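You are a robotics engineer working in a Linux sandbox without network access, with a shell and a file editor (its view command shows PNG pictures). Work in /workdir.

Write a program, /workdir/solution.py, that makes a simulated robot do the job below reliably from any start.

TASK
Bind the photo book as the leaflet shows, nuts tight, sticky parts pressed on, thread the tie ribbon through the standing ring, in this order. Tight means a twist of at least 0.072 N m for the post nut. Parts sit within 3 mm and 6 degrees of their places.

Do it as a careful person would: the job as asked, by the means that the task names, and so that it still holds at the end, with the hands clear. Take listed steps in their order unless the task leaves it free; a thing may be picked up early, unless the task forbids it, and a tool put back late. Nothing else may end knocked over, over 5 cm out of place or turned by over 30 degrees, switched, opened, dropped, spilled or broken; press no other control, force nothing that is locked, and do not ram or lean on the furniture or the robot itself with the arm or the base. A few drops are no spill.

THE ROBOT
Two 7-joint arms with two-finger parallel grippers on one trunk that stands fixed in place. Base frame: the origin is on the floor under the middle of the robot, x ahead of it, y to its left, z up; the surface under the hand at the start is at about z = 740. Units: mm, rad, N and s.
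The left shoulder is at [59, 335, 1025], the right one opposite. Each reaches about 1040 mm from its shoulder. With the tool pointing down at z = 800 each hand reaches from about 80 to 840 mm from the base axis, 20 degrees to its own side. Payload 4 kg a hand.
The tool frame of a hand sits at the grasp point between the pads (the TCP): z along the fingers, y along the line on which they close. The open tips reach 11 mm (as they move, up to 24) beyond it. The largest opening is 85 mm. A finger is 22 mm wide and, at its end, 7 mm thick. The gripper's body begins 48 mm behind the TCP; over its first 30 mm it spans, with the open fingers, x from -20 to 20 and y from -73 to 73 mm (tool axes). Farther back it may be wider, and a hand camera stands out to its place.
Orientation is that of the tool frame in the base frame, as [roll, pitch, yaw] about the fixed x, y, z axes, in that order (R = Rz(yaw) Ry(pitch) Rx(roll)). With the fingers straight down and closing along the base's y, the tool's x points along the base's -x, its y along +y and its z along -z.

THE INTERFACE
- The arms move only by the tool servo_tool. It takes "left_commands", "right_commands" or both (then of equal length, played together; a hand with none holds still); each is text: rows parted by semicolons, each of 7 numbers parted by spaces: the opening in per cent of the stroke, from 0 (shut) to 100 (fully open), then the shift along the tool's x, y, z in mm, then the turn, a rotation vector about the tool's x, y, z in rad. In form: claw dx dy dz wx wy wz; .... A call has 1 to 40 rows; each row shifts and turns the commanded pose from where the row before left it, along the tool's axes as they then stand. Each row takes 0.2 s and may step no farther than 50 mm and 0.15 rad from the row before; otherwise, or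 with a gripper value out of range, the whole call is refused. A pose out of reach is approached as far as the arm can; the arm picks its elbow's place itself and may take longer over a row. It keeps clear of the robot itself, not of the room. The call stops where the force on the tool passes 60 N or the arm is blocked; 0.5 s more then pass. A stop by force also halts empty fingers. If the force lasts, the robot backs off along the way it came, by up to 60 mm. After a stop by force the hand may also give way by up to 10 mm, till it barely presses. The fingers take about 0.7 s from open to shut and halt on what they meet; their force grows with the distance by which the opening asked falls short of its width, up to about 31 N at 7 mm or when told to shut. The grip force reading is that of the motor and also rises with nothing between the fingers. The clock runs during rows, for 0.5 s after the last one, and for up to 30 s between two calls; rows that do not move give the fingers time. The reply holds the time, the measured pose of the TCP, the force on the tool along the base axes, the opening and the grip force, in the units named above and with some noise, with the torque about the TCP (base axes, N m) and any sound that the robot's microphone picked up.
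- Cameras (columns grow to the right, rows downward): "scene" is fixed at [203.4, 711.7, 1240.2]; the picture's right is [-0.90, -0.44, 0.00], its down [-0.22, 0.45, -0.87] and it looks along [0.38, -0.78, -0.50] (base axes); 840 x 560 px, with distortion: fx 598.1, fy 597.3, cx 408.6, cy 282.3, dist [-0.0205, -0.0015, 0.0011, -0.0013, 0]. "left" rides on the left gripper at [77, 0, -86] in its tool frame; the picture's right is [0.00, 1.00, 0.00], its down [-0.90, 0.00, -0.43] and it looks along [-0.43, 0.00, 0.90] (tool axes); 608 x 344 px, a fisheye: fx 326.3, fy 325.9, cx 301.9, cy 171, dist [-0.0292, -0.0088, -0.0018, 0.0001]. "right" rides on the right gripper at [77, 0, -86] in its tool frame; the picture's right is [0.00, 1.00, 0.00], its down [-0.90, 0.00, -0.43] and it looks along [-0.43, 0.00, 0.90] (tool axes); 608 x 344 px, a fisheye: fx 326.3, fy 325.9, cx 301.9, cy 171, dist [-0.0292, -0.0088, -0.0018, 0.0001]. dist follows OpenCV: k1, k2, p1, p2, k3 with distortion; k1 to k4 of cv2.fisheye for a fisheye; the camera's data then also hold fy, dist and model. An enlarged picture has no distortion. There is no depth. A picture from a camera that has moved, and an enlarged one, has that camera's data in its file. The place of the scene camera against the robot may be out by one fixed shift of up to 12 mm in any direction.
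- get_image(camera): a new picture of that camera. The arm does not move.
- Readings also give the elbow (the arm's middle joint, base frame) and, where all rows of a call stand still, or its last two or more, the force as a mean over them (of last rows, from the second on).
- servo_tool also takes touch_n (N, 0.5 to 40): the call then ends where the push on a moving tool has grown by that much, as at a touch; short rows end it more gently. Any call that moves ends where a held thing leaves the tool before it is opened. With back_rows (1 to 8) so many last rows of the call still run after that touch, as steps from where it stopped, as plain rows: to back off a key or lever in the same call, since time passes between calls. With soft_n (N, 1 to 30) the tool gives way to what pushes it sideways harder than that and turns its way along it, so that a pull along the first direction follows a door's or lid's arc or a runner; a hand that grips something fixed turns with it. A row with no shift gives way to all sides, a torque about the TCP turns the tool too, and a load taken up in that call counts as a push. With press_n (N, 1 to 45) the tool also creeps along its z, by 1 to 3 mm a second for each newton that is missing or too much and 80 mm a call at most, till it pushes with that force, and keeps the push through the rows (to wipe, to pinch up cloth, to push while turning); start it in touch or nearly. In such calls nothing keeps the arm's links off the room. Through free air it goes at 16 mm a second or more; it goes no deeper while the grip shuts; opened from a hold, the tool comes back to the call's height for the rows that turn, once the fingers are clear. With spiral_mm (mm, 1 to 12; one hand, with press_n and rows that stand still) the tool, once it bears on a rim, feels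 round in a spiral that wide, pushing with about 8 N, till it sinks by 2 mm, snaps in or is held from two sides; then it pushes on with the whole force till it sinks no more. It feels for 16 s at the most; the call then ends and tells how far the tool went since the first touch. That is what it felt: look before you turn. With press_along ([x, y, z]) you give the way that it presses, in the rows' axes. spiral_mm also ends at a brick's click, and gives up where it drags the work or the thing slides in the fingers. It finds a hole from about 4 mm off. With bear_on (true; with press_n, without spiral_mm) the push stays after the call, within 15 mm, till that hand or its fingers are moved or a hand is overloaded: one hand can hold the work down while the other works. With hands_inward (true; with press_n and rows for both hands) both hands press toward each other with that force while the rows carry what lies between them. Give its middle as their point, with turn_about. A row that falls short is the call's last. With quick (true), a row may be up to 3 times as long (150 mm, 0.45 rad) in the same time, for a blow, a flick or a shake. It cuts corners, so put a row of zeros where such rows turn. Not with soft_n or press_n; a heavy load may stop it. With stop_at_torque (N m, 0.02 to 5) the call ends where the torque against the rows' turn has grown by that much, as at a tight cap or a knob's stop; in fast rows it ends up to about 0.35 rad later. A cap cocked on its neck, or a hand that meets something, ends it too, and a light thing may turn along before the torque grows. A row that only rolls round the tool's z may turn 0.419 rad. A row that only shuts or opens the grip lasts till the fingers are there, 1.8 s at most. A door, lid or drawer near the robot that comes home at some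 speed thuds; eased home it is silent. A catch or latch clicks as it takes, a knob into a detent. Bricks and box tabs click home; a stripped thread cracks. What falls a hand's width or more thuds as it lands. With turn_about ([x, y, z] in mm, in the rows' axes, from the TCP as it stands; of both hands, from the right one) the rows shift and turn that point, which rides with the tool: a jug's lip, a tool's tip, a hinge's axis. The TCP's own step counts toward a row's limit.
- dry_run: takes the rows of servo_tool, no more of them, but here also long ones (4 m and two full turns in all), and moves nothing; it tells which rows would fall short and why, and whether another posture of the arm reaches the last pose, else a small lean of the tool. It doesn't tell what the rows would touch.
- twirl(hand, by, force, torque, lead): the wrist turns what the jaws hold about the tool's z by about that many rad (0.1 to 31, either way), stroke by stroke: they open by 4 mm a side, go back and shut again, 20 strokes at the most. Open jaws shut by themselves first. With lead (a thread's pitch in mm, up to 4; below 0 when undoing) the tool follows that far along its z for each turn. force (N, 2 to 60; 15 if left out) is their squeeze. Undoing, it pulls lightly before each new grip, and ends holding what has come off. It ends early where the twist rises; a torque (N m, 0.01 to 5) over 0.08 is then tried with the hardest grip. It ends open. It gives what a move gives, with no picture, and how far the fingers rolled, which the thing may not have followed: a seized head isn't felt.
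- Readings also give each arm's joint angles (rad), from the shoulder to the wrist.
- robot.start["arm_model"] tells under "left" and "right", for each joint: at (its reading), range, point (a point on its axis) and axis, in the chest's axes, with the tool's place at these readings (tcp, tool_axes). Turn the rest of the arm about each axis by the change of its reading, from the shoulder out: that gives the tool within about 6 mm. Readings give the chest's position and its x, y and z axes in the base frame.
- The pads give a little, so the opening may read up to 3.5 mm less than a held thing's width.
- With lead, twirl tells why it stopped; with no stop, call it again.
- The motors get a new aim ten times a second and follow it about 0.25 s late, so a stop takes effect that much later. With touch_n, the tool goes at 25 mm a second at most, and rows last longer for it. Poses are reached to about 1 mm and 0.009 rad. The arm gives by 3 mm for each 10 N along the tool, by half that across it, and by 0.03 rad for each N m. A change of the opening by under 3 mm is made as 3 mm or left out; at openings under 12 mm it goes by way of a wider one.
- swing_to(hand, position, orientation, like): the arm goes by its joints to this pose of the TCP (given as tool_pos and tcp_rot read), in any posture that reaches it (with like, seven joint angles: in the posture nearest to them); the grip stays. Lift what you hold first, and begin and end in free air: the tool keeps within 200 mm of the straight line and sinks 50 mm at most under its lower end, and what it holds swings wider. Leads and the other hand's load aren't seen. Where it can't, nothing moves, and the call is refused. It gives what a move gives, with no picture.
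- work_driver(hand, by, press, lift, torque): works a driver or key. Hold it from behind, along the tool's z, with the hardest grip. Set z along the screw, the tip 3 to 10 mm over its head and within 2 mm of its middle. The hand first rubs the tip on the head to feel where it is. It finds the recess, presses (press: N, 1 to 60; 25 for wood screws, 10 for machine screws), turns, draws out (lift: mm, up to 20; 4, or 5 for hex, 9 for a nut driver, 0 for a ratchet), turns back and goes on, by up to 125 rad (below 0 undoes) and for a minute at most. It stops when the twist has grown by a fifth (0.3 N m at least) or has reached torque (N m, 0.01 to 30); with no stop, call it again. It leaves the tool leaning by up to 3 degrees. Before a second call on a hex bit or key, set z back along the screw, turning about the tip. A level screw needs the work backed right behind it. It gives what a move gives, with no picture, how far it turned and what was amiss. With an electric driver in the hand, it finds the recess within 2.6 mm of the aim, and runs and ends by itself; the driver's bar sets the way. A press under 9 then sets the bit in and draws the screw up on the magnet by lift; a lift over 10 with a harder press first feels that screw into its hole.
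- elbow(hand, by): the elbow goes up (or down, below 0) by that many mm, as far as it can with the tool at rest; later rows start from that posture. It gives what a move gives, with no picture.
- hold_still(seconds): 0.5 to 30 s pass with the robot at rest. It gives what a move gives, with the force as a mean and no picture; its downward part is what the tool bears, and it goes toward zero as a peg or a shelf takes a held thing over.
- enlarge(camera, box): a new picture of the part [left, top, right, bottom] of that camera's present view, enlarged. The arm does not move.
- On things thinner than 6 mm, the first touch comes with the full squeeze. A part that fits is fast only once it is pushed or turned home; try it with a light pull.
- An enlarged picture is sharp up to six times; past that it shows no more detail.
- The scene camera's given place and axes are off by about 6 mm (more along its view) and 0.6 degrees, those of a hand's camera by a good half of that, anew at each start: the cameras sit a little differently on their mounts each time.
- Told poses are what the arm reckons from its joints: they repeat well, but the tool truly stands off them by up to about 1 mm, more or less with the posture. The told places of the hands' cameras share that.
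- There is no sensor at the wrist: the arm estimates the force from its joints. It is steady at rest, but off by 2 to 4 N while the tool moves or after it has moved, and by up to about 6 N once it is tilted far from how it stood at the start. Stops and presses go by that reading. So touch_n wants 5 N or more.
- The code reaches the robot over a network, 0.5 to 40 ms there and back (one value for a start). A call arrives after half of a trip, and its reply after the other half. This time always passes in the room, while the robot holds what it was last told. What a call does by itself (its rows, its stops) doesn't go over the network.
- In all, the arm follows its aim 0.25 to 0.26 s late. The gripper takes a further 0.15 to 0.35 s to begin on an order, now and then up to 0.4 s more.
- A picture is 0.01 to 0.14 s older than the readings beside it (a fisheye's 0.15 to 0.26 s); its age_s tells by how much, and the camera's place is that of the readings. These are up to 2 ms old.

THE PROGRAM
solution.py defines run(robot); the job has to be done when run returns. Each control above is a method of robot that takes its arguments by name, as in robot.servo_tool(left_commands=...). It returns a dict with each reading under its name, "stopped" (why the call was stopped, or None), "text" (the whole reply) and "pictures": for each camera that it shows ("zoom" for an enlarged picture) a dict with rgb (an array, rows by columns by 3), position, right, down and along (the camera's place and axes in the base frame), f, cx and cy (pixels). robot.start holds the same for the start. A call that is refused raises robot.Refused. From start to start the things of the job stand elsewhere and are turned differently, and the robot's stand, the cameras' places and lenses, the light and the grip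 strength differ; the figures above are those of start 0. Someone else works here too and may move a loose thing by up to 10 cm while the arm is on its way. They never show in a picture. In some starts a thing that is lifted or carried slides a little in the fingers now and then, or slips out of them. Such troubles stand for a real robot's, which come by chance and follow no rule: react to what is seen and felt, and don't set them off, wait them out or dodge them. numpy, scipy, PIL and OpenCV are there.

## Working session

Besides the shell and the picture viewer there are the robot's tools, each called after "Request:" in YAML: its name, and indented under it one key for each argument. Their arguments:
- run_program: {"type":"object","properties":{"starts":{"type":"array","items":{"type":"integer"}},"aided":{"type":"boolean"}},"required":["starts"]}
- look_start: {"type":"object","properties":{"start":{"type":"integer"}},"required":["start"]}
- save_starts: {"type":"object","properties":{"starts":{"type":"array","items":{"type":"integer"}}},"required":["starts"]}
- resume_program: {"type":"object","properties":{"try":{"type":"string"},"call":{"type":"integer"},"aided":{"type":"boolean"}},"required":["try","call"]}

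Start 0 reads:
time_s: 0.0
left_tool_pos: [509.8, 187.9, 1049.0]
left_tcp_rot: [-3.142, 0.0, -3.142]
left_force: [0.0, 0.0, 0.0]
left_torque: [0.0, 0.0, 0.0]
left_gripper_width: 85.1
left_gripper_force: 0.0
left_joint angles: [-0.18, 0.515, -0.82, 1.33, 0.37, 1.452, 2.525]
left_elbow: [258.2, 374.2, 1393.2]
right_tool_pos: [478.2, -259.5, 1082.8]
right_tcp_rot: [-3.141, 0.002, 3.142]
right_force: [0.0, 0.0, 0.0]
right_torque: [0.0, 0.0, 0.0]
right_gripper_width: 85.1
right_gripper_force: 0.1
right_joint angles: [-0.578, 0.531, -1.262, 1.398, 0.504, 1.566, 2.501]
right_elbow: [229.1, -451.9, 1390.9]
chest position: [0.3, 0.1, 1024.6]
chest axes: [[1.0, 0.0004, 0.0], [-0.0004, 1.0, 0.0], [0.0, 0.0, 1.0]]
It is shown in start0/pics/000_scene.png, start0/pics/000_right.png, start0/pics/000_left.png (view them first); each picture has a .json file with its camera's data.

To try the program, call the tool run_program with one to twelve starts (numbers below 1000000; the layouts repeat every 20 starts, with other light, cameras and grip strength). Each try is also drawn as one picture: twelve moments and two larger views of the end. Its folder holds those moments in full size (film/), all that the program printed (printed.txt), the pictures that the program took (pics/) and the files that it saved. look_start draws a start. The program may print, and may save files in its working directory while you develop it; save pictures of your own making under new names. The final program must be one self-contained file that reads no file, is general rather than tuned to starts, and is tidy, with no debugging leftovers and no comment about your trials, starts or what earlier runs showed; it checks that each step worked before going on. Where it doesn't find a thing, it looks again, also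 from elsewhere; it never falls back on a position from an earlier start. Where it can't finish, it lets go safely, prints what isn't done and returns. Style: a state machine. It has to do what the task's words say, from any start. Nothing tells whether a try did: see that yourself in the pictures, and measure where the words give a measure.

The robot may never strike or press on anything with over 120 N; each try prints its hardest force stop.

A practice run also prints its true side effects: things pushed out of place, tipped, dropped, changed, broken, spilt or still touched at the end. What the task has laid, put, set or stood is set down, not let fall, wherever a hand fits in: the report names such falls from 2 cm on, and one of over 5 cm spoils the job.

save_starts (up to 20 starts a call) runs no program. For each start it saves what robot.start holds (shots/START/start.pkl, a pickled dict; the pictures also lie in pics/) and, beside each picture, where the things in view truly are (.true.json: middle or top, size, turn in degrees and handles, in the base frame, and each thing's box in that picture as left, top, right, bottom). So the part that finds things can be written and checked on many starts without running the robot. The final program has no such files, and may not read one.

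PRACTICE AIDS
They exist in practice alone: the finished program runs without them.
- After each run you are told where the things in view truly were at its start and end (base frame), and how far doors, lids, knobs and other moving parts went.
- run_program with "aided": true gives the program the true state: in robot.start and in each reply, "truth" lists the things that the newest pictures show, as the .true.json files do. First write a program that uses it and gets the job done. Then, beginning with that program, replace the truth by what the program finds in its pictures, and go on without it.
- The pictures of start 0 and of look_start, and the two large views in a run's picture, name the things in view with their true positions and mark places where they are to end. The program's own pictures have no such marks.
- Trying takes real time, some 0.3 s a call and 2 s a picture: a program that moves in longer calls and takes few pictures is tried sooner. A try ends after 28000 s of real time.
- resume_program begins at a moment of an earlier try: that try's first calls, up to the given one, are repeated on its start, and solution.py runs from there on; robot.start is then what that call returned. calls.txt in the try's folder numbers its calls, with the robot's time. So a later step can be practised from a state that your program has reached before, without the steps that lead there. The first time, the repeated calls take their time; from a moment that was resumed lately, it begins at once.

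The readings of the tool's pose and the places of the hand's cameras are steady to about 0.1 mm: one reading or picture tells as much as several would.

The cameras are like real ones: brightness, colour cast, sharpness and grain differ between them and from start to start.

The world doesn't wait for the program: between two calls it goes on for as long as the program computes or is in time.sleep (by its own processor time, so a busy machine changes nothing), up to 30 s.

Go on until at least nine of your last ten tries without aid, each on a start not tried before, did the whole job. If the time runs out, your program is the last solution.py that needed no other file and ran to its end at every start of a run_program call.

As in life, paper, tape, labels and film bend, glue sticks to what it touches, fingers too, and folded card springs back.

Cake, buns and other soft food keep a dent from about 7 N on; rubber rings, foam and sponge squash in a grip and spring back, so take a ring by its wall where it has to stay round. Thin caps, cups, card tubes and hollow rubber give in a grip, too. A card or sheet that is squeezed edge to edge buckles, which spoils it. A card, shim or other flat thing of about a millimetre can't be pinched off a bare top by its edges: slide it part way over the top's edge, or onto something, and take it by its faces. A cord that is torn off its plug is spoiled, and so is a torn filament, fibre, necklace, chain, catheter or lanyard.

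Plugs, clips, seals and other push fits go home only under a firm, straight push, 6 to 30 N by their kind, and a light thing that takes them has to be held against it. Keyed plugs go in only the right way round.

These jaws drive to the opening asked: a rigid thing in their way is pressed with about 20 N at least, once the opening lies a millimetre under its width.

```bash
cd /workdir; ls -laR . | head -50; nproc; free -g; python3 -c "import cv2,scipy,numpy;print(cv2.__version__,scipy.__version__,numpy.__version__)"
```

```text
.:
total 16
drwxr-xr-x  4 agent agent 4096 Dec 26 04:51 .
drwxr-xr-x 22 root  root  4096 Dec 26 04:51 ..
drwxr-xr-x  2 agent agent 4096 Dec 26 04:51 pics
drwxr-xr-x  3 agent agent 4096 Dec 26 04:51 start0

./pics:
total 8
drwxr-xr-x 2 agent agent 4096 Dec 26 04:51 .
drwxr-xr-x 4 agent agent 4096 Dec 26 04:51 ..

./start0:
total 12
drwxr-xr-x 3 agent agent 4096 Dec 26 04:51 .
drwxr-xr-x 4 agent agent 4096 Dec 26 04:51 ..
drwxr-xr-x 2 agent agent 4096 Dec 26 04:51 pics

./start0/pics:
total 1432
drwxr-xr-x 2 agent agent   4096 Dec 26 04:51 .
drwxr-xr-x 3 agent agent   4096 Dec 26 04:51 ..
-rw-r--r-- 1 agent agent    272 Jan  1  1970 000_left.json
-rw-r--r-- 1 agent agent 314961 Jan  1  1970 000_left.png
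-rw-r--r-- 1 agent agent    271 Jan  1  1970 000_right.json
-rw-r--r-- 1 agent agent 314059 Jan  1  1970 000_right.png
-rw-r--r-- 1 agent agent    277 Jan  1  1970 000_scene.json
-rw-r--r-- 1 agent agent 815049 Jan  1  1970 000_scene.png
2
               total        used        free      shared  buff/cache   available
Mem:               3           0           3           0           0           3
Swap:              0           0           0
4.12.0 1.16.1 2.3.5
```

View /workdir/start0/pics/000_scene.png

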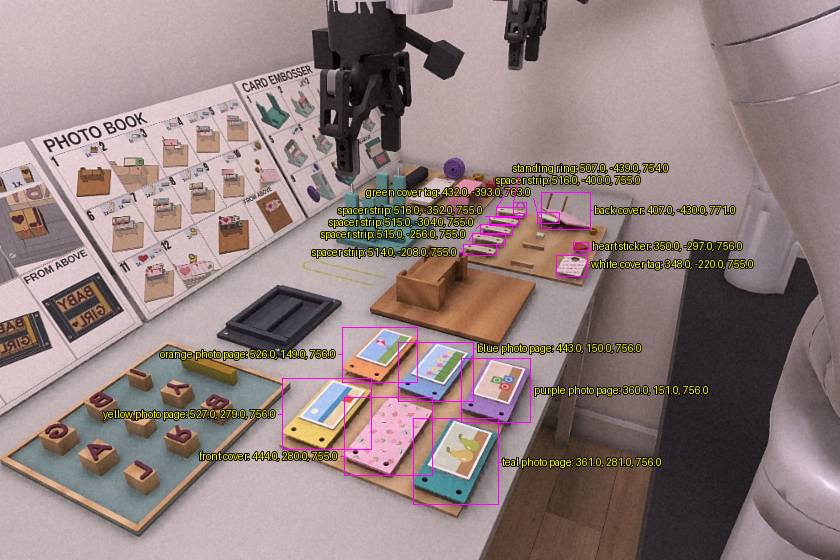

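View /workdir/start0/pics/000_left.png

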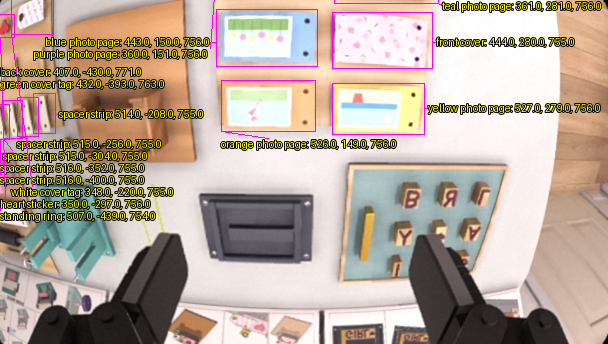

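View /workdir/start0/pics/000_right.png

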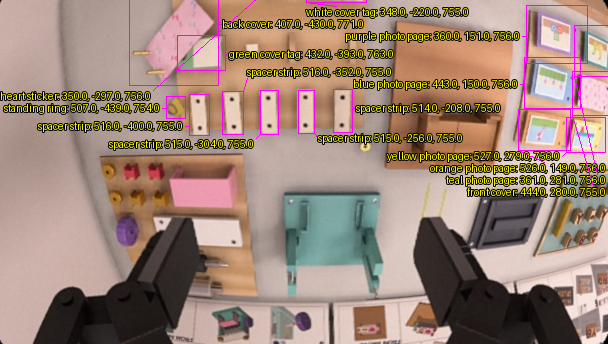

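Request:
save_starts:
  starts: [0,1,2,3,4,5,6,7,8,9,10,11,12,13,14,15,16,17,18,19]

```text
shots/0: start.pkl, pics/000_scene.true.json, pics/000_right.true.json, pics/000_left.true.json
shots/1: start.pkl, pics/000_scene.true.json, pics/000_right.true.json, pics/000_left.true.json
shots/2: start.pkl, pics/000_scene.true.json, pics/000_right.true.json, pics/000_left.true.json
shots/3: start.pkl, pics/000_scene.true.json, pics/000_right.true.json, pics/000_left.true.json
shots/4: start.pkl, pics/000_scene.true.json, pics/000_right.true.json, pics/000_left.true.json
shots/5: start.pkl, pics/000_scene.true.json, pics/000_right.true.json, pics/000_left.true.json
shots/6: start.pkl, pics/000_scene.true.json, pics/000_right.true.json, pics/000_left.true.json
shots/7: start.pkl, pics/000_scene.true.json, pics/000_right.true.json, pics/000_left.true.json
shots/8: start.pkl, pics/000_scene.true.json, pics/000_right.true.json, pics/000_left.true.json
shots/9: start.pkl, pics/000_scene.true.json, pics/000_right.true.json, pics/000_left.true.json
shots/10: start.pkl, pics/000_scene.true.json, pics/000_right.true.json, pics/000_left.true.json
shots/11: start.pkl, pics/000_scene.true.json, pics/000_right.true.json, pics/000_left.true.json
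shots/12: start.pkl, pics/000_scene.true.json, pics/000_right.true.json, pics/000_left.true.json
shots/13: start.pkl, pics/000_scene.true.json, pics/000_right.true.json, pics/000_left.true.json
shots/14: start.pkl, pics/000_scene.true.json, pics/000_right.true.json, pics/000_left.true.json
shots/15: start.pkl, pics/000_scene.true.json, pics/000_right.true.json, pics/000_left.true.json
shots/16: start.pkl, pics/000_scene.true.json, pics/000_right.true.json, pics/000_left.true.json
shots/17: start.pkl, pics/000_scene.true.json, pics/000_right.true.json, pics/000_left.true.json
shots/18: start.pkl, pics/000_scene.true.json, pics/000_right.true.json, pics/000_left.true.json
shots/19: start.pkl, pics/000_scene.true.json, pics/000_right.true.json, pics/000_left.true.json
```

```bash
cd /workdir; cat start0/pics/*.json
```

```text
{"position": [433.0, 188.4, 1134.9], "right": [-0.0017, 1.0, -0.0003], "down": [0.9018, 0.0017, 0.4323], "along": [0.4323, 0.0005, -0.9018], "f": 326.3, "cx": 301.9, "cy": 171.0, "fy": 325.9, "dist": [-0.0292, -0.0088, -0.0018, 0.0001], "model": "fisheye", "age_s": 0.176}{"position": [401.6, -259.5, 1169.2], "right": [-0.0008, 1.0, 0.001], "down": [0.9013, 0.0003, 0.4333], "along": [0.4333, 0.0012, -0.9013], "f": 326.3, "cx": 301.9, "cy": 171.0, "fy": 325.9, "dist": [-0.0292, -0.0088, -0.0018, 0.0001], "model": "fisheye", "age_s": 0.174}{"position": [203.4, 711.7, 1240.2], "right": [-0.8987, -0.4385, 0.0], "down": [-0.2172, 0.4452, -0.8687], "along": [0.3809, -0.7807, -0.4954], "f": 598.1, "cx": 408.6, "cy": 282.3, "fy": 597.3, "dist": [-0.0205, -0.0015, 0.0011, -0.0013, 0], "model": "radial", "age_s": 0.046}
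```

```bash
cd /workdir; ls shots/0 shots/0/pics; python3 -c "
import json
for c in ['scene','left','right']:
    d=json.load(open(f'shots/0/pics/000_{c}.true.json'))
    print(c, type(d))
    for t in (d if isinstance(d,list) else d.items()): print('  ',t)
import pickle
s=pickle.load(open('shots/0/start.pkl','rb'))
for k,v in s.items():
    if k!='pictures': print(k, v)
print({k:{kk:(vv if kk!='rgb' else vv.shape) for kk,vv in v.items()} for k,v in s['pictures'].items()})
"
```

```text
shots/0:
pics
start.pkl

shots/0/pics:
000_left.json
000_left.png
000_left.true.json
000_right.json
000_right.png
000_right.true.json
000_scene.json
000_scene.png
000_scene.true.json
scene <class 'dict'>
   ('time_s', 0.0)
   ('things', [{'name': 'green cover tag', 'centre': [432.0, -393.0, 763.0], 'size': [70.0, 40.0, 2.0], 'yaw': -88.0, 'tilt': 164, 'foot_top_z': [751.0, 775.0], 'box': [537, 212, 559, 223]}, {'name': 'back cover', 'centre': [407.0, -430.0, 771.0], 'size': [108.0, 58.0, 38.0], 'yaw': 132.0, 'tilt': 16, 'foot_top_z': [740.0, 801.0], 'box': [541, 192, 590, 229]}, {'name': 'blue photo page', 'centre': [443.0, 150.0, 756.0], 'size': [108.0, 58.0, 5.0], 'yaw': -92.0, 'tilt': 0, 'foot_top_z': [754.0, 759.0], 'box': [398, 342, 473, 401]}, {'name': 'spacer strip', 'centre': [514.0, -208.0, 755.0], 'size': [20.0, 58.0, 3.0], 'yaw': -89.0, 'tilt': 0, 'foot_top_z': [754.0, 757.0], 'box': [463, 244, 496, 255]}, {'name': 'yellow photo page', 'centre': [527.0, 279.0, 756.0], 'size': [108.0, 58.0, 5.0], 'yaw': -89.0, 'tilt': 0, 'foot_top_z': [754.0, 759.0], 'box': [282, 378, 371, 449]}, {'name': 'spacer strip', 'centre': [515.0, -256.0, 755.0], 'size': [20.0, 58.0, 3.0], 'yaw': -89.0, 'tilt': 0, 'foot_top_z': [754.0, 757.0], 'box': [472, 233, 505, 244]}, {'name': 'purple photo page',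 'centre': [360.0, 151.0, 756.0], 'size': [108.0, 58.0, 5.0], 'yaw': -88.0, 'tilt': 0, 'foot_top_z': [754.0, 759.0], 'box': [461, 358, 530, 422]}, {'name': 'spacer strip', 'centre': [515.0, -304.0, 755.0], 'size': [20.0, 58.0, 3.0], 'yaw': -89.0, 'tilt': 0, 'foot_top_z': [754.0, 757.0], 'box': [480, 224, 512, 234]}, {'name': 'orange photo page', 'centre': [526.0, 149.0, 756.0], 'size': [108.0, 58.0, 5.0], 'yaw': -91.0, 'tilt': 0, 'foot_top_z': [754.0, 759.0], 'box': [342, 327, 417, 382]}, {'name': 'spacer strip', 'centre': [516.0, -352.0, 755.0], 'size': [20.0, 58.0, 3.0], 'yaw': -89.0, 'tilt': 0, 'foot_top_z': [754.0, 757.0], 'box': [489, 216, 519, 225]}, {'name': 'teal photo page', 'centre': [361.0, 281.0, 756.0], 'size': [108.0, 58.0, 5.0], 'yaw': -89.0, 'tilt': 0, 'foot_top_z': [754.0, 759.0], 'box': [413, 418, 498, 504]}, {'name': 'spacer strip', 'centre': [516.0, -400.0, 755.0], 'size': [20.0, 58.0, 3.0], 'yaw': -91.0, 'tilt': 0, 'foot_top_z': [754.0, 757.0], 'box': [496, 207, 526, 217]}, {'name': 'front cover', 'centre': [444.0, 280.0, 755.0], 'size': [108.0, 58.0, 3.0], 'yaw': -90.0, 'tilt': 0, 'foot_top_z': [754.0, 757.0], 'box': [344, 397, 432, 475]}, {'name': 'white cover tag', 'centre': [348.0, -220.0, 755.0], 'size': [70.0, 40.0, 2.0], 'yaw': -89.0, 'tilt': 0, 'foot_top_z': [754.0, 756.0], 'box': [556, 255, 587, 276]}, {'name': 'heart sticker', 'centre': [350.0, -297.0, 756.0], 'size': [30.0, 26.0, 4.0], 'yaw': -89.0, 'tilt': 0, 'foot_top_z': [754.0, 758.0], 'box': [573, 242, 588, 250]}, {'name': 'standing ring', 'centre': [507.0, -439.0, 754.0], 'size': [22.0, 22.0, 20.0], 'yaw': 33.0, 'tilt': 18, 'foot_top_z': [740.0, 768.0], 'box': [513, 202, 526, 213]}])
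left <class 'dict'>
   ('time_s', 0.0)
   ('things', [{'name': 'green cover tag', 'centre': [432.0, -393.0, 763.0], 'size': [70.0, 40.0, 2.0], 'yaw': -88.0, 'tilt': 164, 'foot_top_z': [751.0, 775.0], 'box': [-24, 67, -10, 96]}, {'name': 'back cover', 'centre': [407.0, -430.0, 771.0], 'size': [108.0, 58.0, 38.0], 'yaw': 132.0, 'tilt': 16, 'foot_top_z': [740.0, 801.0], 'box': [-44, 36, -10, 110]}, {'name': 'blue photo page', 'centre': [443.0, 150.0, 756.0], 'size': [108.0, 58.0, 5.0], 'yaw': -92.0, 'tilt': 0, 'foot_top_z': [754.0, 759.0], 'box': [216, 9, 317, 66]}, {'name': 'spacer strip', 'centre': [514.0, -208.0, 755.0], 'size': [20.0, 58.0, 3.0], 'yaw': -89.0, 'tilt': 0, 'foot_top_z': [754.0, 757.0], 'box': [33, 93, 55, 133]}, {'name': 'yellow photo page', 'centre': [527.0, 279.0, 756.0], 'size': [108.0, 58.0, 5.0], 'yaw': -89.0, 'tilt': 0, 'foot_top_z': [754.0, 759.0], 'box': [332, 83, 424, 134]}, {'name': 'spacer strip', 'centre': [515.0, -256.0, 755.0], 'size': [20.0, 58.0, 3.0], 'yaw': -89.0, 'tilt': 0, 'foot_top_z': [754.0, 757.0], 'box': [17, 97, 38, 136]}, {'name': 'purple photo page', 'centre': [360.0, 151.0, 756.0], 'size': [108.0, 58.0, 5.0], 'yaw': -88.0, 'tilt': 0, 'foot_top_z': [754.0, 759.0], 'box': [214, -58, 317, -5]}, {'name': 'spacer strip', 'centre': [515.0, -304.0, 755.0], 'size': [20.0, 58.0, 3.0], 'yaw': -89.0, 'tilt': 0, 'foot_top_z': [754.0, 757.0], 'box': [3, 100, 22, 138]}, {'name': 'orange photo page', 'centre': [526.0, 149.0, 756.0], 'size': [108.0, 58.0, 5.0], 'yaw': -91.0, 'tilt': 0, 'foot_top_z': [754.0, 759.0], 'box': [221, 80, 315, 131]}, {'name': 'spacer strip', 'centre': [516.0, -352.0, 755.0], 'size': [20.0, 58.0, 3.0], 'yaw': -89.0, 'tilt': 0, 'foot_top_z': [754.0, 757.0], 'box': [-9, 104, 9, 139]}, {'name': 'teal photo page', 'centre':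 [361.0, 281.0, 756.0], 'size': [108.0, 58.0, 5.0], 'yaw': -89.0, 'tilt': 0, 'foot_top_z': [754.0, 759.0], 'box': [334, -55, 438, 3]}, {'name': 'spacer strip', 'centre': [516.0, -400.0, 755.0], 'size': [20.0, 58.0, 3.0], 'yaw': -91.0, 'tilt': 0, 'foot_top_z': [754.0, 757.0], 'box': [-19, 107, -3, 141]}, {'name': 'front cover', 'centre': [444.0, 280.0, 755.0], 'size': [108.0, 58.0, 3.0], 'yaw': -90.0, 'tilt': 0, 'foot_top_z': [754.0, 757.0], 'box': [332, 12, 432, 68]}, {'name': 'white cover tag', 'centre': [348.0, -220.0, 755.0], 'size': [70.0, 40.0, 2.0], 'yaw': -89.0, 'tilt': 0, 'foot_top_z': [754.0, 756.0], 'box': [11, -10, 53, 34]}, {'name': 'heart sticker', 'centre': [350.0, -297.0, 756.0], 'size': [30.0, 26.0, 4.0], 'yaw': -89.0, 'tilt': 0, 'foot_top_z': [754.0, 758.0], 'box': [-3, 14, 14, 37]}, {'name': 'standing ring', 'centre': [507.0, -439.0, 754.0], 'size': [22.0, 22.0, 20.0], 'yaw': 33.0, 'tilt': 18, 'foot_top_z': [740.0, 768.0], 'box': [-25, 112, -14, 130]}])
right <class 'dict'>
   ('time_s', 0.0)
   ('things', [{'name': 'green cover tag', 'centre': [432.0, -393.0, 763.0], 'size': [70.0, 40.0, 2.0], 'yaw': -88.0, 'tilt': 164, 'foot_top_z': [751.0, 775.0], 'box': [177, 35, 225, 70]}, {'name': 'back cover', 'centre': [407.0, -430.0, 771.0], 'size': [108.0, 58.0, 38.0], 'yaw': 132.0, 'tilt': 16, 'foot_top_z': [740.0, 801.0], 'box': [129, -8, 218, 85]}, {'name': 'blue photo page', 'centre': [443.0, 150.0, 756.0], 'size': [108.0, 58.0, 5.0], 'yaw': -92.0, 'tilt': 0, 'foot_top_z': [754.0, 759.0], 'box': [524, 57, 580, 108]}, {'name': 'spacer strip', 'centre': [514.0, -208.0, 755.0], 'size': [20.0, 58.0, 3.0], 'yaw': -89.0, 'tilt': 0, 'foot_top_z': [754.0, 757.0], 'box': [333, 89, 352, 132]}, {'name': 'yellow photo page', 'centre': [527.0, 279.0, 756.0], 'size': [108.0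, 58.0, 5.0], 'yaw': -89.0, 'tilt': 0, 'foot_top_z': [754.0, 759.0], 'box': [566, 117, 605, 152]}, {'name': 'spacer strip', 'centre': [515.0, -256.0, 755.0], 'size': [20.0, 58.0, 3.0], 'yaw': -89.0, 'tilt': 0, 'foot_top_z': [754.0, 757.0], 'box': [298, 90, 314, 133]}, {'name': 'purple photo page', 'centre': [360.0, 151.0, 756.0], 'size': [108.0, 58.0, 5.0], 'yaw': -88.0, 'tilt': 0, 'foot_top_z': [754.0, 759.0], 'box': [526, 5, 587, 63]}, {'name': 'spacer strip', 'centre': [515.0, -304.0, 755.0], 'size': [20.0, 58.0, 3.0], 'yaw': -89.0, 'tilt': 0, 'foot_top_z': [754.0, 757.0], 'box': [260, 90, 278, 134]}, {'name': 'orange photo page', 'centre': [526.0, 149.0, 756.0], 'size': [108.0, 58.0, 5.0], 'yaw': -91.0, 'tilt': 0, 'foot_top_z': [754.0, 759.0], 'box': [518, 109, 570, 150]}, {'name': 'spacer strip', 'centre': [516.0, -352.0, 755.0], 'size': [20.0, 58.0, 3.0], 'yaw': -89.0, 'tilt': 0, 'foot_top_z': [754.0, 757.0], 'box': [222, 91, 243, 134]}, {'name': 'teal photo page', 'centre': [361.0, 281.0, 756.0], 'size': [108.0, 58.0, 5.0], 'yaw': -89.0, 'tilt': 0, 'foot_top_z': [754.0, 759.0], 'box': [574, 25, 620, 76]}, {'name': 'spacer strip', 'centre': [516.0, -400.0, 755.0], 'size': [20.0, 58.0, 3.0], 'yaw': -91.0, 'tilt': 0, 'foot_top_z': [754.0, 757.0], 'box': [189, 94, 209, 135]}, {'name': 'front cover', 'centre': [444.0, 280.0, 755.0], 'size': [108.0, 58.0, 3.0], 'yaw': -90.0, 'tilt': 0, 'foot_top_z': [754.0, 757.0], 'box': [572, 71, 614, 115]}, {'name': 'white cover tag', 'centre': [348.0, -220.0, 755.0], 'size': [70.0, 40.0, 2.0], 'yaw': -89.0, 'tilt': 0, 'foot_top_z': [754.0, 756.0], 'box': [306, -31, 366, 2]}, {'name': 'heart sticker', 'centre': [350.0, -297.0, 756.0], 'size': [30.0, 26.0, 4.0], 'yaw': -89.0, 'tilt': 0, 'foot_top_z': [754.0, 758.0], 'box': [259, -24,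 284, -4]}, {'name': 'standing ring', 'centre': [507.0, -439.0, 754.0], 'size': [22.0, 22.0, 20.0], 'yaw': 33.0, 'tilt': 18, 'foot_top_z': [740.0, 768.0], 'box': [166, 96, 185, 118]}])
stopped None
text time_s: 0.0
left_tool_pos: [509.8, 187.9, 1049.0]
left_tcp_rot: [-3.142, 0.0, -3.142]
left_force: [0.0, 0.0, 0.0]
left_torque: [0.0, 0.0, 0.0]
left_gripper_width: 85.1
left_gripper_force: 0.0
left_joint angles: [-0.18, 0.515, -0.82, 1.33, 0.37, 1.452, 2.525]
left_elbow: [258.2, 374.2, 1393.2]
right_tool_pos: [478.2, -259.5, 1082.8]
right_tcp_rot: [-3.141, 0.002, 3.142]
right_force: [0.0, 0.0, 0.0]
right_torque: [0.0, 0.0, 0.0]
right_gripper_width: 85.1
right_gripper_force: 0.1
right_joint angles: [-0.578, 0.531, -1.262, 1.398, 0.504, 1.566, 2.501]
right_elbow: [229.1, -451.9, 1390.9]
chest position: [0.3, 0.1, 1024.6]
chest axes: [[1.0, 0.0004, 0.0], [-0.0004, 1.0, 0.0], [0.0, 0.0, 1.0]]
time_s 0.0
left_tool_pos [509.8, 187.9, 1049.0]
left_tcp_rot [-3.142, 0.0, -3.142]
left_force [0.0, 0.0, 0.0]
left_torque [0.0, 0.0, 0.0]
left_gripper_width 85.1
left_gripper_force 0.0
left_joint angles [-0.18, 0.515, -0.82, 1.33, 0.37, 1.452, 2.525]
left_elbow [258.2, 374.2, 1393.2]
right_tool_pos [478.2, -259.5, 1082.8]
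right_tcp_rot [-3.141, 0.002, 3.142]
right_force [0.0, 0.0, 0.0]
right_torque [0.0, 0.0, 0.0]
right_gripper_width 85.1
right_gripper_force 0.1
right_joint angles [-0.578, 0.531, -1.262, 1.398, 0.504, 1.566, 2.501]
right_elbow [229.1, -451.9, 1390.9]
chest position [0.3, 0.1, 1024.6]
chest axes [[1.0, 0.0004, 0.0], [-0.0004, 1.0, 0.0], [0.0, 0.0, 1.0]]
arm_model {'left': {'at': [-0.17994, 0.51487, -0.81978, 1.32942, 0.37036, 1.45176, 2.52514], 'range': [[-3.05433, 3.05433], [-2.19911, 2.19911], [-3.05433, 3.05433], [0.03491, 2.53073], [-3.05433, 3.05433], [-2.04204, 2.04204], [-3.05433, 3.05433]], 'point': [[60.0, 330.0, -128.4], [59.0, 335.3, 0.0], [159.8, 360.1, 183.1], [258.5, 373.6, 368.5], [424.2, 249.0, 346.2], [509.9, 188.0, 333.7], [509.8, 187.8, 166.2]], 'axis': [[0.0, 0.0, -1.0], [-0.179, 0.9838, 0.0], [0.4844, 0.0882, 0.8704], [0.5038, 0.7852, -0.36], [0.8103, -0.574, -0.1182], [0.578, 0.816, -0.0006], [0.0001, -0.0008, -1.0]], 'slides': [False, False, False, False, False, False, False], 'tcp': [509.8, 187.7, 24.2], 'tool_axes': [[-1.0, -0.0001, -0.0001], [-0.0001, 1.0, -0.0008], [0.0001, -0.0008, -1.0]]}, 'right': {'at': [-0.57858, 0.53145, -1.261, 1.39853, 0.50423, 1.56486, 2.50158], 'range': [[-3.05433, 3.05433], [-2.19911, 2.19911], [-3.05433, 3.05433], [0.03491, 2.53073], [-3.05433, 3.05433], [-2.04204, 2.04204], [-3.05433, 3.05433]], 'point': [[60.0, -330.0, -128.4], [57.1, -334.5, 0.0], [142.8, -398.1, 181.4], [228.8, -451.9, 365.8], [392.7, -323.1, 368.0], [477.7, -259.8, 367.5], [477.8, -259.6, 200.0]], 'axis': [[0.0, 0.0, 1.0], [0.5468, 0.8373, 0.0], [-0.4243, 0.2771, -0.8621], [-0.5208, 0.7042, 0.4826], [-0.8026, -0.5965, 0.0044], [-0.5966, 0.8026, -0.0005], [-0.0014, -0.0004, 1.0]], 'slides': [False, False, False, False, False, False, False], 'tcp':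 [478.0, -259.5, 58.0], 'tool_axes': [[-1.0, 0.0008, -0.0014], [0.0008, 1.0, 0.0004], [0.0014, 0.0004, -1.0]]}}
{'scene': {'position': array([ 203.4,  711.7, 1240.2]), 'right': array([-0.8987, -0.4385,  0.    ]), 'down': array([-0.2172,  0.4452, -0.8687]), 'along': array([ 0.3809, -0.7807, -0.4954]), 'f': 598.1, 'cx': 408.6, 'cy': 282.3, 'fy': 597.3, 'dist': array([-0.0205, -0.0015,  0.0011, -0.0013,  0.    ]), 'model': 'radial', 'age_s': 0.046, 'rgb': (560, 840, 3)}, 'right': {'position': array([ 401.6, -259.5, 1169.2]), 'right': array([-8.e-04,  1.e+00,  1.e-03]), 'down': array([9.013e-01, 3.000e-04, 4.333e-01]), 'along': array([ 0.4333,  0.0012, -0.9013]), 'f': 326.3, 'cx': 301.9, 'cy': 171.0, 'fy': 325.9, 'dist': array([-0.0292, -0.0088, -0.0018,  0.0001]), 'model': 'fisheye', 'age_s': 0.174, 'rgb': (344, 608, 3)}, 'left': {'position': array([ 433. ,  188.4, 1134.9]), 'right': array([-1.7e-03,  1.0e+00, -3.0e-04]), 'down': array([0.9018, 0.0017, 0.4323]), 'along': array([ 4.323e-01,  5.000e-04, -9.018e-01]), 'f': 326.3, 'cx': 301.9, 'cy': 171.0, 'fy': 325.9, 'dist': array([-0.0292, -0.0088, -0.0018,  0.0001]), 'model': 'fisheye', 'age_s': 0.176, 'rgb': (344, 608, 3)}}
```

```bash
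cd /workdir; mkdir -p tmp; python3 -c "
from PIL import Image
ims=[Image.open(f'shots/{i}/pics/000_scene.png').convert('RGB') for i in range(20)]
for k in range(5):
    W=Image.new('RGB',(1680,1120))
    for j in range(4):
        W.paste(ims[k*4+j],((j%2)*840,(j//2)*560))
    W.save(f'tmp/sc{k}.png')
"
python3 -c "
import json
for i in range(20):
    seen={}
    for c in ['scene','left','right']:
        d=json.load(open(f'/workdir/shots/{i}/pics/000_{c}.true.json'))
        for t in d['things']:
            seen[(t['name'],tuple(t['centre']))]=t
    print('START',i)
    for k,t in sorted(seen.items()): print('   ',t['name'],t['centre'],t['size'],t['yaw'],t['tilt'],t['foot_top_z'], {a:b for a,b in t.items() if a not in ('name','centre','size','yaw','tilt','foot_top_z','box')})
" | head -120
```

```text
START 0
    back cover [407.0, -430.0, 771.0] [108.0, 58.0, 38.0] 132.0 16 [740.0, 801.0] {}
    blue photo page [443.0, 150.0, 756.0] [108.0, 58.0, 5.0] -92.0 0 [754.0, 759.0] {}
    front cover [444.0, 280.0, 755.0] [108.0, 58.0, 3.0] -90.0 0 [754.0, 757.0] {}
    green cover tag [432.0, -393.0, 763.0] [70.0, 40.0, 2.0] -88.0 164 [751.0, 775.0] {}
    heart sticker [350.0, -297.0, 756.0] [30.0, 26.0, 4.0] -89.0 0 [754.0, 758.0] {}
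    orange photo page [526.0, 149.0, 756.0] [108.0, 58.0, 5.0] -91.0 0 [754.0, 759.0] {}
    purple photo page [360.0, 151.0, 756.0] [108.0, 58.0, 5.0] -88.0 0 [754.0, 759.0] {}
    spacer strip [514.0, -208.0, 755.0] [20.0, 58.0, 3.0] -89.0 0 [754.0, 757.0] {}
    spacer strip [515.0, -304.0, 755.0] [20.0, 58.0, 3.0] -89.0 0 [754.0, 757.0] {}
    spacer strip [515.0, -256.0, 755.0] [20.0, 58.0, 3.0] -89.0 0 [754.0, 757.0] {}
    spacer strip [516.0, -400.0, 755.0] [20.0, 58.0, 3.0] -91.0 0 [754.0, 757.0] {}
    spacer strip [516.0, -352.0, 755.0] [20.0, 58.0, 3.0] -89.0 0 [754.0, 757.0] {}
    standing ring [507.0, -439.0, 754.0] [22.0, 22.0, 20.0] 33.0 18 [740.0, 768.0] {}
    teal photo page [361.0, 281.0, 756.0] [108.0, 58.0, 5.0] -89.0 0 [754.0, 759.0] {}
    white cover tag [348.0, -220.0, 755.0] [70.0, 40.0, 2.0] -89.0 0 [754.0, 756.0] {}
    yellow photo page [527.0, 279.0, 756.0] [108.0, 58.0, 5.0] -89.0 0 [754.0, 759.0] {}
START 1
    back cover [389.0, -205.0, 774.0] [108.0, 58.0, 38.0] -174.0 1 [754.0, 794.0] {}
    blue photo page [470.0, 166.0, 756.0] [108.0, 58.0, 5.0] -91.0 0 [754.0, 759.0] {}
    front cover [467.0, 296.0, 755.0] [108.0, 58.0, 3.0] -89.0 0 [754.0, 757.0] {}
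    green cover tag [436.0, -399.0, 755.0] [70.0, 40.0, 2.0] -89.0 180 [754.0, 755.0] {}
    heart sticker [352.0, -306.0, 756.0] [30.0, 26.0, 4.0] -89.0 0 [754.0, 758.0] {}
    orange photo page [553.0, 168.0, 756.0] [108.0, 58.0, 5.0] -90.0 0 [754.0, 759.0] {}
    purple photo page [387.0, 164.0, 756.0] [108.0, 58.0, 5.0] -87.0 0 [754.0, 759.0] {}
    spacer strip [515.0, -214.0, 755.0] [20.0, 58.0, 3.0] -89.0 0 [754.0, 757.0] {}
    spacer strip [516.0, -262.0, 755.0] [20.0, 58.0, 3.0] -89.0 0 [754.0, 757.0] {}
    spacer strip [517.0, -310.0, 755.0] [20.0, 58.0, 3.0] -89.0 0 [754.0, 757.0] {}
    spacer strip [518.0, -358.0, 755.0] [20.0, 58.0, 3.0] -89.0 0 [754.0, 757.0] {}
    spacer strip [519.0, -406.0, 755.0] [20.0, 58.0, 3.0] -89.0 0 [754.0, 757.0] {}
    standing ring [468.0, -274.0, 759.0] [22.0, 22.0, 20.0] 125.0 22 [746.0, 773.0] {}
    teal photo page [384.0, 294.0, 756.0] [108.0, 58.0, 5.0] -88.0 0 [754.0, 759.0] {}
    white cover tag [349.0, -229.0, 755.0] [70.0, 40.0, 2.0] -89.0 0 [754.0, 756.0] {}
    yellow photo page [550.0, 298.0, 756.0] [108.0, 58.0, 5.0] -88.0 0 [754.0, 759.0] {}
START 2
    back cover [599.0, -217.0, 773.0] [108.0, 58.0, 38.0] -91.0 0 [754.0, 792.0] {}
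    blue photo page [605.0, 140.0, 756.0] [108.0, 58.0, 5.0] -94.0 0 [754.0, 759.0] {}
    front cover [609.0, 270.0, 755.0] [108.0, 58.0, 3.0] -92.0 0 [754.0, 757.0] {}
    green cover tag [596.0, -372.0, 755.0] [70.0, 40.0, 2.0] -91.0 180 [754.0, 755.0] {}
    heart sticker [516.0, -276.0, 756.0] [30.0, 26.0, 4.0] -91.0 0 [754.0, 758.0] {}
    orange photo page [688.0, 137.0, 756.0] [108.0, 58.0, 5.0] -93.0 0 [754.0, 759.0] {}
    purple photo page [522.0, 142.0, 756.0] [108.0, 58.0, 5.0] -90.0 0 [754.0, 759.0] {}
    spacer strip [679.0, -383.0, 755.0] [20.0, 58.0, 3.0] -91.0 0 [754.0, 757.0] {}
    spacer strip [680.0, -335.0, 755.0] [20.0, 58.0, 3.0] -91.0 0 [754.0, 757.0] {}
    spacer strip [681.0, -287.0, 755.0] [20.0, 58.0, 3.0] -91.0 0 [754.0, 757.0] {}
    spacer strip [682.0, -239.0, 755.0] [20.0, 58.0, 3.0] -91.0 0 [754.0, 757.0] {}
    spacer strip [683.0, -191.0, 755.0] [20.0, 58.0, 3.0] -91.0 0 [754.0, 757.0] {}
    standing ring [537.0, -423.0, 753.0] [22.0, 22.0, 20.0] -179.0 18 [740.0, 766.0] {}
    teal photo page [526.0, 272.0, 756.0] [108.0, 58.0, 5.0] -91.0 0 [754.0, 759.0] {}
    white cover tag [517.0, -199.0, 755.0] [70.0, 40.0, 2.0] -91.0 0 [754.0, 756.0] {}
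    yellow photo page [692.0, 267.0, 756.0] [108.0, 58.0, 5.0] -91.0 0 [754.0, 759.0] {}
START 3
    back cover [467.0, -115.0, 774.0] [108.0, 58.0, 38.0] -162.0 1 [754.0, 794.0] {}
    blue photo page [493.0, 242.0, 756.0] [108.0, 58.0, 5.0] -93.0 0 [754.0, 759.0] {}
    front cover [495.0, 372.0, 755.0] [108.0, 58.0, 3.0] -91.0 0 [754.0, 757.0] {}
    green cover tag [502.0, -287.0, 755.0] [70.0, 40.0, 2.0] -90.0 180 [754.0, 755.0] {}
    heart sticker [420.0, -192.0, 756.0] [30.0, 26.0, 4.0] -90.0 0 [754.0, 758.0] {}
    orange photo page [576.0, 241.0, 756.0] [108.0, 58.0, 5.0] -92.0 0 [754.0, 759.0] {}
    purple photo page [410.0, 243.0, 756.0] [108.0, 58.0, 5.0] -89.0 0 [754.0, 759.0] {}
    spacer strip [585.0, -248.0, 755.0] [20.0, 58.0, 3.0] -90.0 0 [754.0, 757.0] {}
    spacer strip [585.0, -200.0, 755.0] [20.0, 58.0, 3.0] -90.0 0 [754.0, 757.0] {}
    spacer strip [585.0, -152.0, 755.0] [20.0, 58.0, 3.0] -90.0 0 [754.0, 757.0] {}
    spacer strip [585.0, -104.0, 755.0] [20.0, 58.0, 3.0] -90.0 0 [754.0, 757.0] {}
    spacer strip [586.0, -295.0, 755.0] [20.0, 58.0, 3.0] -94.0 0 [754.0, 757.0] {}
    standing ring [556.0, -341.0, 750.0] [22.0, 22.0, 20.0] -7.0 0 [740.0, 760.0] {}
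    teal photo page [412.0, 373.0, 756.0] [108.0, 58.0, 5.0] -90.0 0 [754.0, 759.0] {}
    white cover tag [419.0, -115.0, 755.0] [70.0, 40.0, 2.0] -90.0 0 [754.0, 756.0] {}
    yellow photo page [578.0, 371.0, 756.0] [108.0, 58.0, 5.0] -90.0 0 [754.0, 759.0] {}
START 4
    back cover [442.0, -248.0, 774.0] [108.0, 58.0, 38.0] -63.0 1 [754.0, 794.0] {}
    blue photo page [488.0, 177.0, 756.0] [108.0, 58.0, 5.0] -92.0 0 [754.0, 759.0] {}
    front cover [488.0, 307.0, 755.0] [108.0, 58.0, 3.0] -90.0 0 [754.0, 757.0] {}
    green cover tag [492.0, -407.0, 755.0] [70.0, 40.0, 2.0] -88.0 180 [754.0, 755.0] {}
    heart sticker [407.0, -315.0, 756.0] [30.0, 26.0, 4.0] -88.0 0 [754.0, 758.0] {}
    orange photo page [571.0, 178.0, 756.0] [108.0, 58.0, 5.0] -91.0 0 [754.0, 759.0] {}
    purple photo page [405.0, 177.0, 756.0] [108.0, 58.0, 5.0] -88.0 0 [754.0, 759.0] {}
    spacer strip [568.0, -221.0, 755.0] [20.0, 58.0, 3.0] -88.0 0 [754.0, 757.0] {}
    spacer strip [570.0, -269.0, 755.0] [20.0, 58.0, 3.0] -88.0 0 [754.0, 757.0] {}
    spacer strip [572.0, -316.0, 755.0] [20.0, 58.0, 3.0] -88.0 0 [754.0, 757.0] {}
    spacer strip [574.0, -364.0, 755.0] [20.0, 58.0, 3.0] -88.0 0 [754.0, 757.0] {}
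    spacer strip [576.0, -412.0, 755.0] [20.0, 58.0, 3.0] -88.0 0 [754.0, 757.0] {}
    standing ring [582.0, -343.0, 756.0] [22.0, 22.0, 20.0] 171.0 0 [746.0, 766.0] {}
    teal photo page [405.0, 307.0, 756.0] [108.0, 58.0, 5.0] -89.0 0 [754.0, 759.0] {}
    white cover tag [403.0, -238.0, 755.0] [70.0, 40.0, 2.0] -88.0 0 [754.0, 756.0] {}
    yellow photo page [571.0, 308.0, 756.0] [108.0, 58.0, 5.0] -89.0 0 [754.0, 759.0] {}
START 5
    back cover [552.0, -282.0, 773.0] [108.0, 58.0, 38.0] -90.0 0 [754.0, 792.0] {}
    blue photo page [540.0, 82.0, 756.0] [108.0, 58.0, 5.0] -92.0 0 [754.0, 759.0] {}
    front cover [539.0, 212.0, 755.0] [108.0, 58.0, 3.0] -90.0 0 [754.0, 757.0] {}
    green cover tag [552.0, -437.0, 755.0] [70.0, 40.0, 2.0] -90.0 180 [754.0, 755.0] {}
    heart sticker [470.0, -342.0, 756.0] [30.0, 26.0, 4.0] -90.0 0 [754.0, 758.0] {}
    orange photo page [623.0, 83.0, 756.0] [108.0, 58.0, 5.0] -91.0 0 [754.0, 759.0] {}
    purple photo page [457.0, 82.0, 756.0] [108.0, 58.0, 5.0] -88.0 0 [754.0, 759.0] {}
    spacer strip [635.0, -446.0, 755.0] [20.0, 58.0, 3.0] -90.0 0 [754.0, 757.0] {}
    spacer strip [635.0, -398.0, 755.0] [20.0, 58.0, 3.0] -90.0 0 [754.0, 757.0] {}
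    spacer strip [635.0, -350.0, 755.0] [20.0, 58.0, 3.0] -90.0 0 [754.0, 757.0] {}
    spacer strip [635.0, -302.0, 755.0] [20.0, 58.0, 3.0] -90.0 0 [754.0, 757.0] {}
    spacer strip [635.0, -254.0, 755.0] [20.0, 58.0, 3.0] -90.0 0 [754.0, 757.0] {}
    standing ring [471.0, -311.0, 760.0] [22.0, 22.0, 20.0] 2.0 34 [746.0, 775.0] {}
    teal photo page [456.0, 212.0, 756.0] [108.0, 58.0, 5.0] -89.0 0 [754.0, 759.0] {}
    white cover tag [469.0, -265.0, 755.0] [70.0, 40.0, 2.0] -90.0 0 [754.0, 756.0] {}
    yellow photo page [622.0, 213.0, 756.0] [108.0, 58.0, 5.0] -89.0 0 [754.0, 759.0] {}
START 6
    back cover [485.0, -424.0, 770.0] [108.0, 58.0, 38.0] 116.0 12 [740.0, 800.0] {}
    blue photo page [454.0, 181.0, 756.0] [108.0, 58.0, 5.0] -89.0 0 [754.0, 759.0] {}
    front cover [446.0, 311.0, 755.0] [108.0, 58.0, 3.0] -87.0 0 [754.0, 757.0] {}
    green cover tag [450.0, -381.0, 758.0] [70.0, 40.0, 2.0] -90.0 174 [753.0, 762.0] {}
    heart sticker [367.0, -286.0, 756.0] [30.0, 26.0, 4.0] -90.0 0 [754.0, 758.0] {}
    orange photo page [537.0, 186.0, 756.0] [108.0, 58.0, 5.0] -88.0 0 [754.0, 759.0] {}
    purple photo page [371.0, 176.0, 756.0] [108.0, 58.0, 5.0] -85.0 0 [754.0, 759.0] {}
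    spacer strip [532.0, -245.0, 755.0] [20.0, 58.0, 3.0] -90.0 0 [754.0, 757.0] {}
    spacer strip [532.0, -197.0, 755.0] [20.0, 58.0, 3.0] -90.0 0 [754.0, 757.0] {}
    spacer strip [533.0, -341.0, 755.0] [20.0, 58.0, 3.0] -90.0 0 [754.0, 757.0] {}
    spacer strip [533.0, -293.0, 755.0] [20.0, 58.0, 3.0] -90.0 0 [754.0, 757.0] {}
    spacer strip [535.0, -389.0, 755.0] [20.0, 58.0, 3.0] -90.0 0 [754.0, 757.0] {}
    standing ring [371.0, -179.0, 766.0] [22.0, 22.0, 20.0] 105.0 0 [756.0, 776.0] {}
    teal photo page [364.0, 306.0, 756.0] [108.0, 58.0, 5.0] -86.0 0 [754.0, 759.0] {}
    white cover tag [366.0, -209.0, 755.0] [70.0, 40.0, 2.0] -90.0 0 [754.0, 756.0] {}
    yellow photo page [529.0, 316.0, 756.0] [108.0, 58.0, 5.0] -86.0 0 [754.0, 759.0] {}
START 7Traceback (most recent call last):
  File "<string>", line 10, in <module>
    for k,t in sorted(seen.items()): print('   ',t['name'],t['centre'],t['size'],t['yaw'],t['tilt'],t['foot_top_z'], {a:b for a,b in t.items() if a not in ('name','centre','size','yaw','tilt','foot_top_z','box')})
                                     ~~~~~^^^^^^^^^^^^^^^^^^^^^^^^^^^^^^^^^^^^^^^^^^^^^^^^^^^^^^^^^^^^^^^^^^^^^^^^^^^^^^^^^^^^^^^^^^^^^^^^^^^^^^^^^^^^^^^^^^^^^^^^^^^^^^^^^^^^^^^^^^^^^^^^^^^^^^^^^^^^^^^^^^^^^^^^^^^
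BrokenPipeError: [Errno 32] Broken pipe
```

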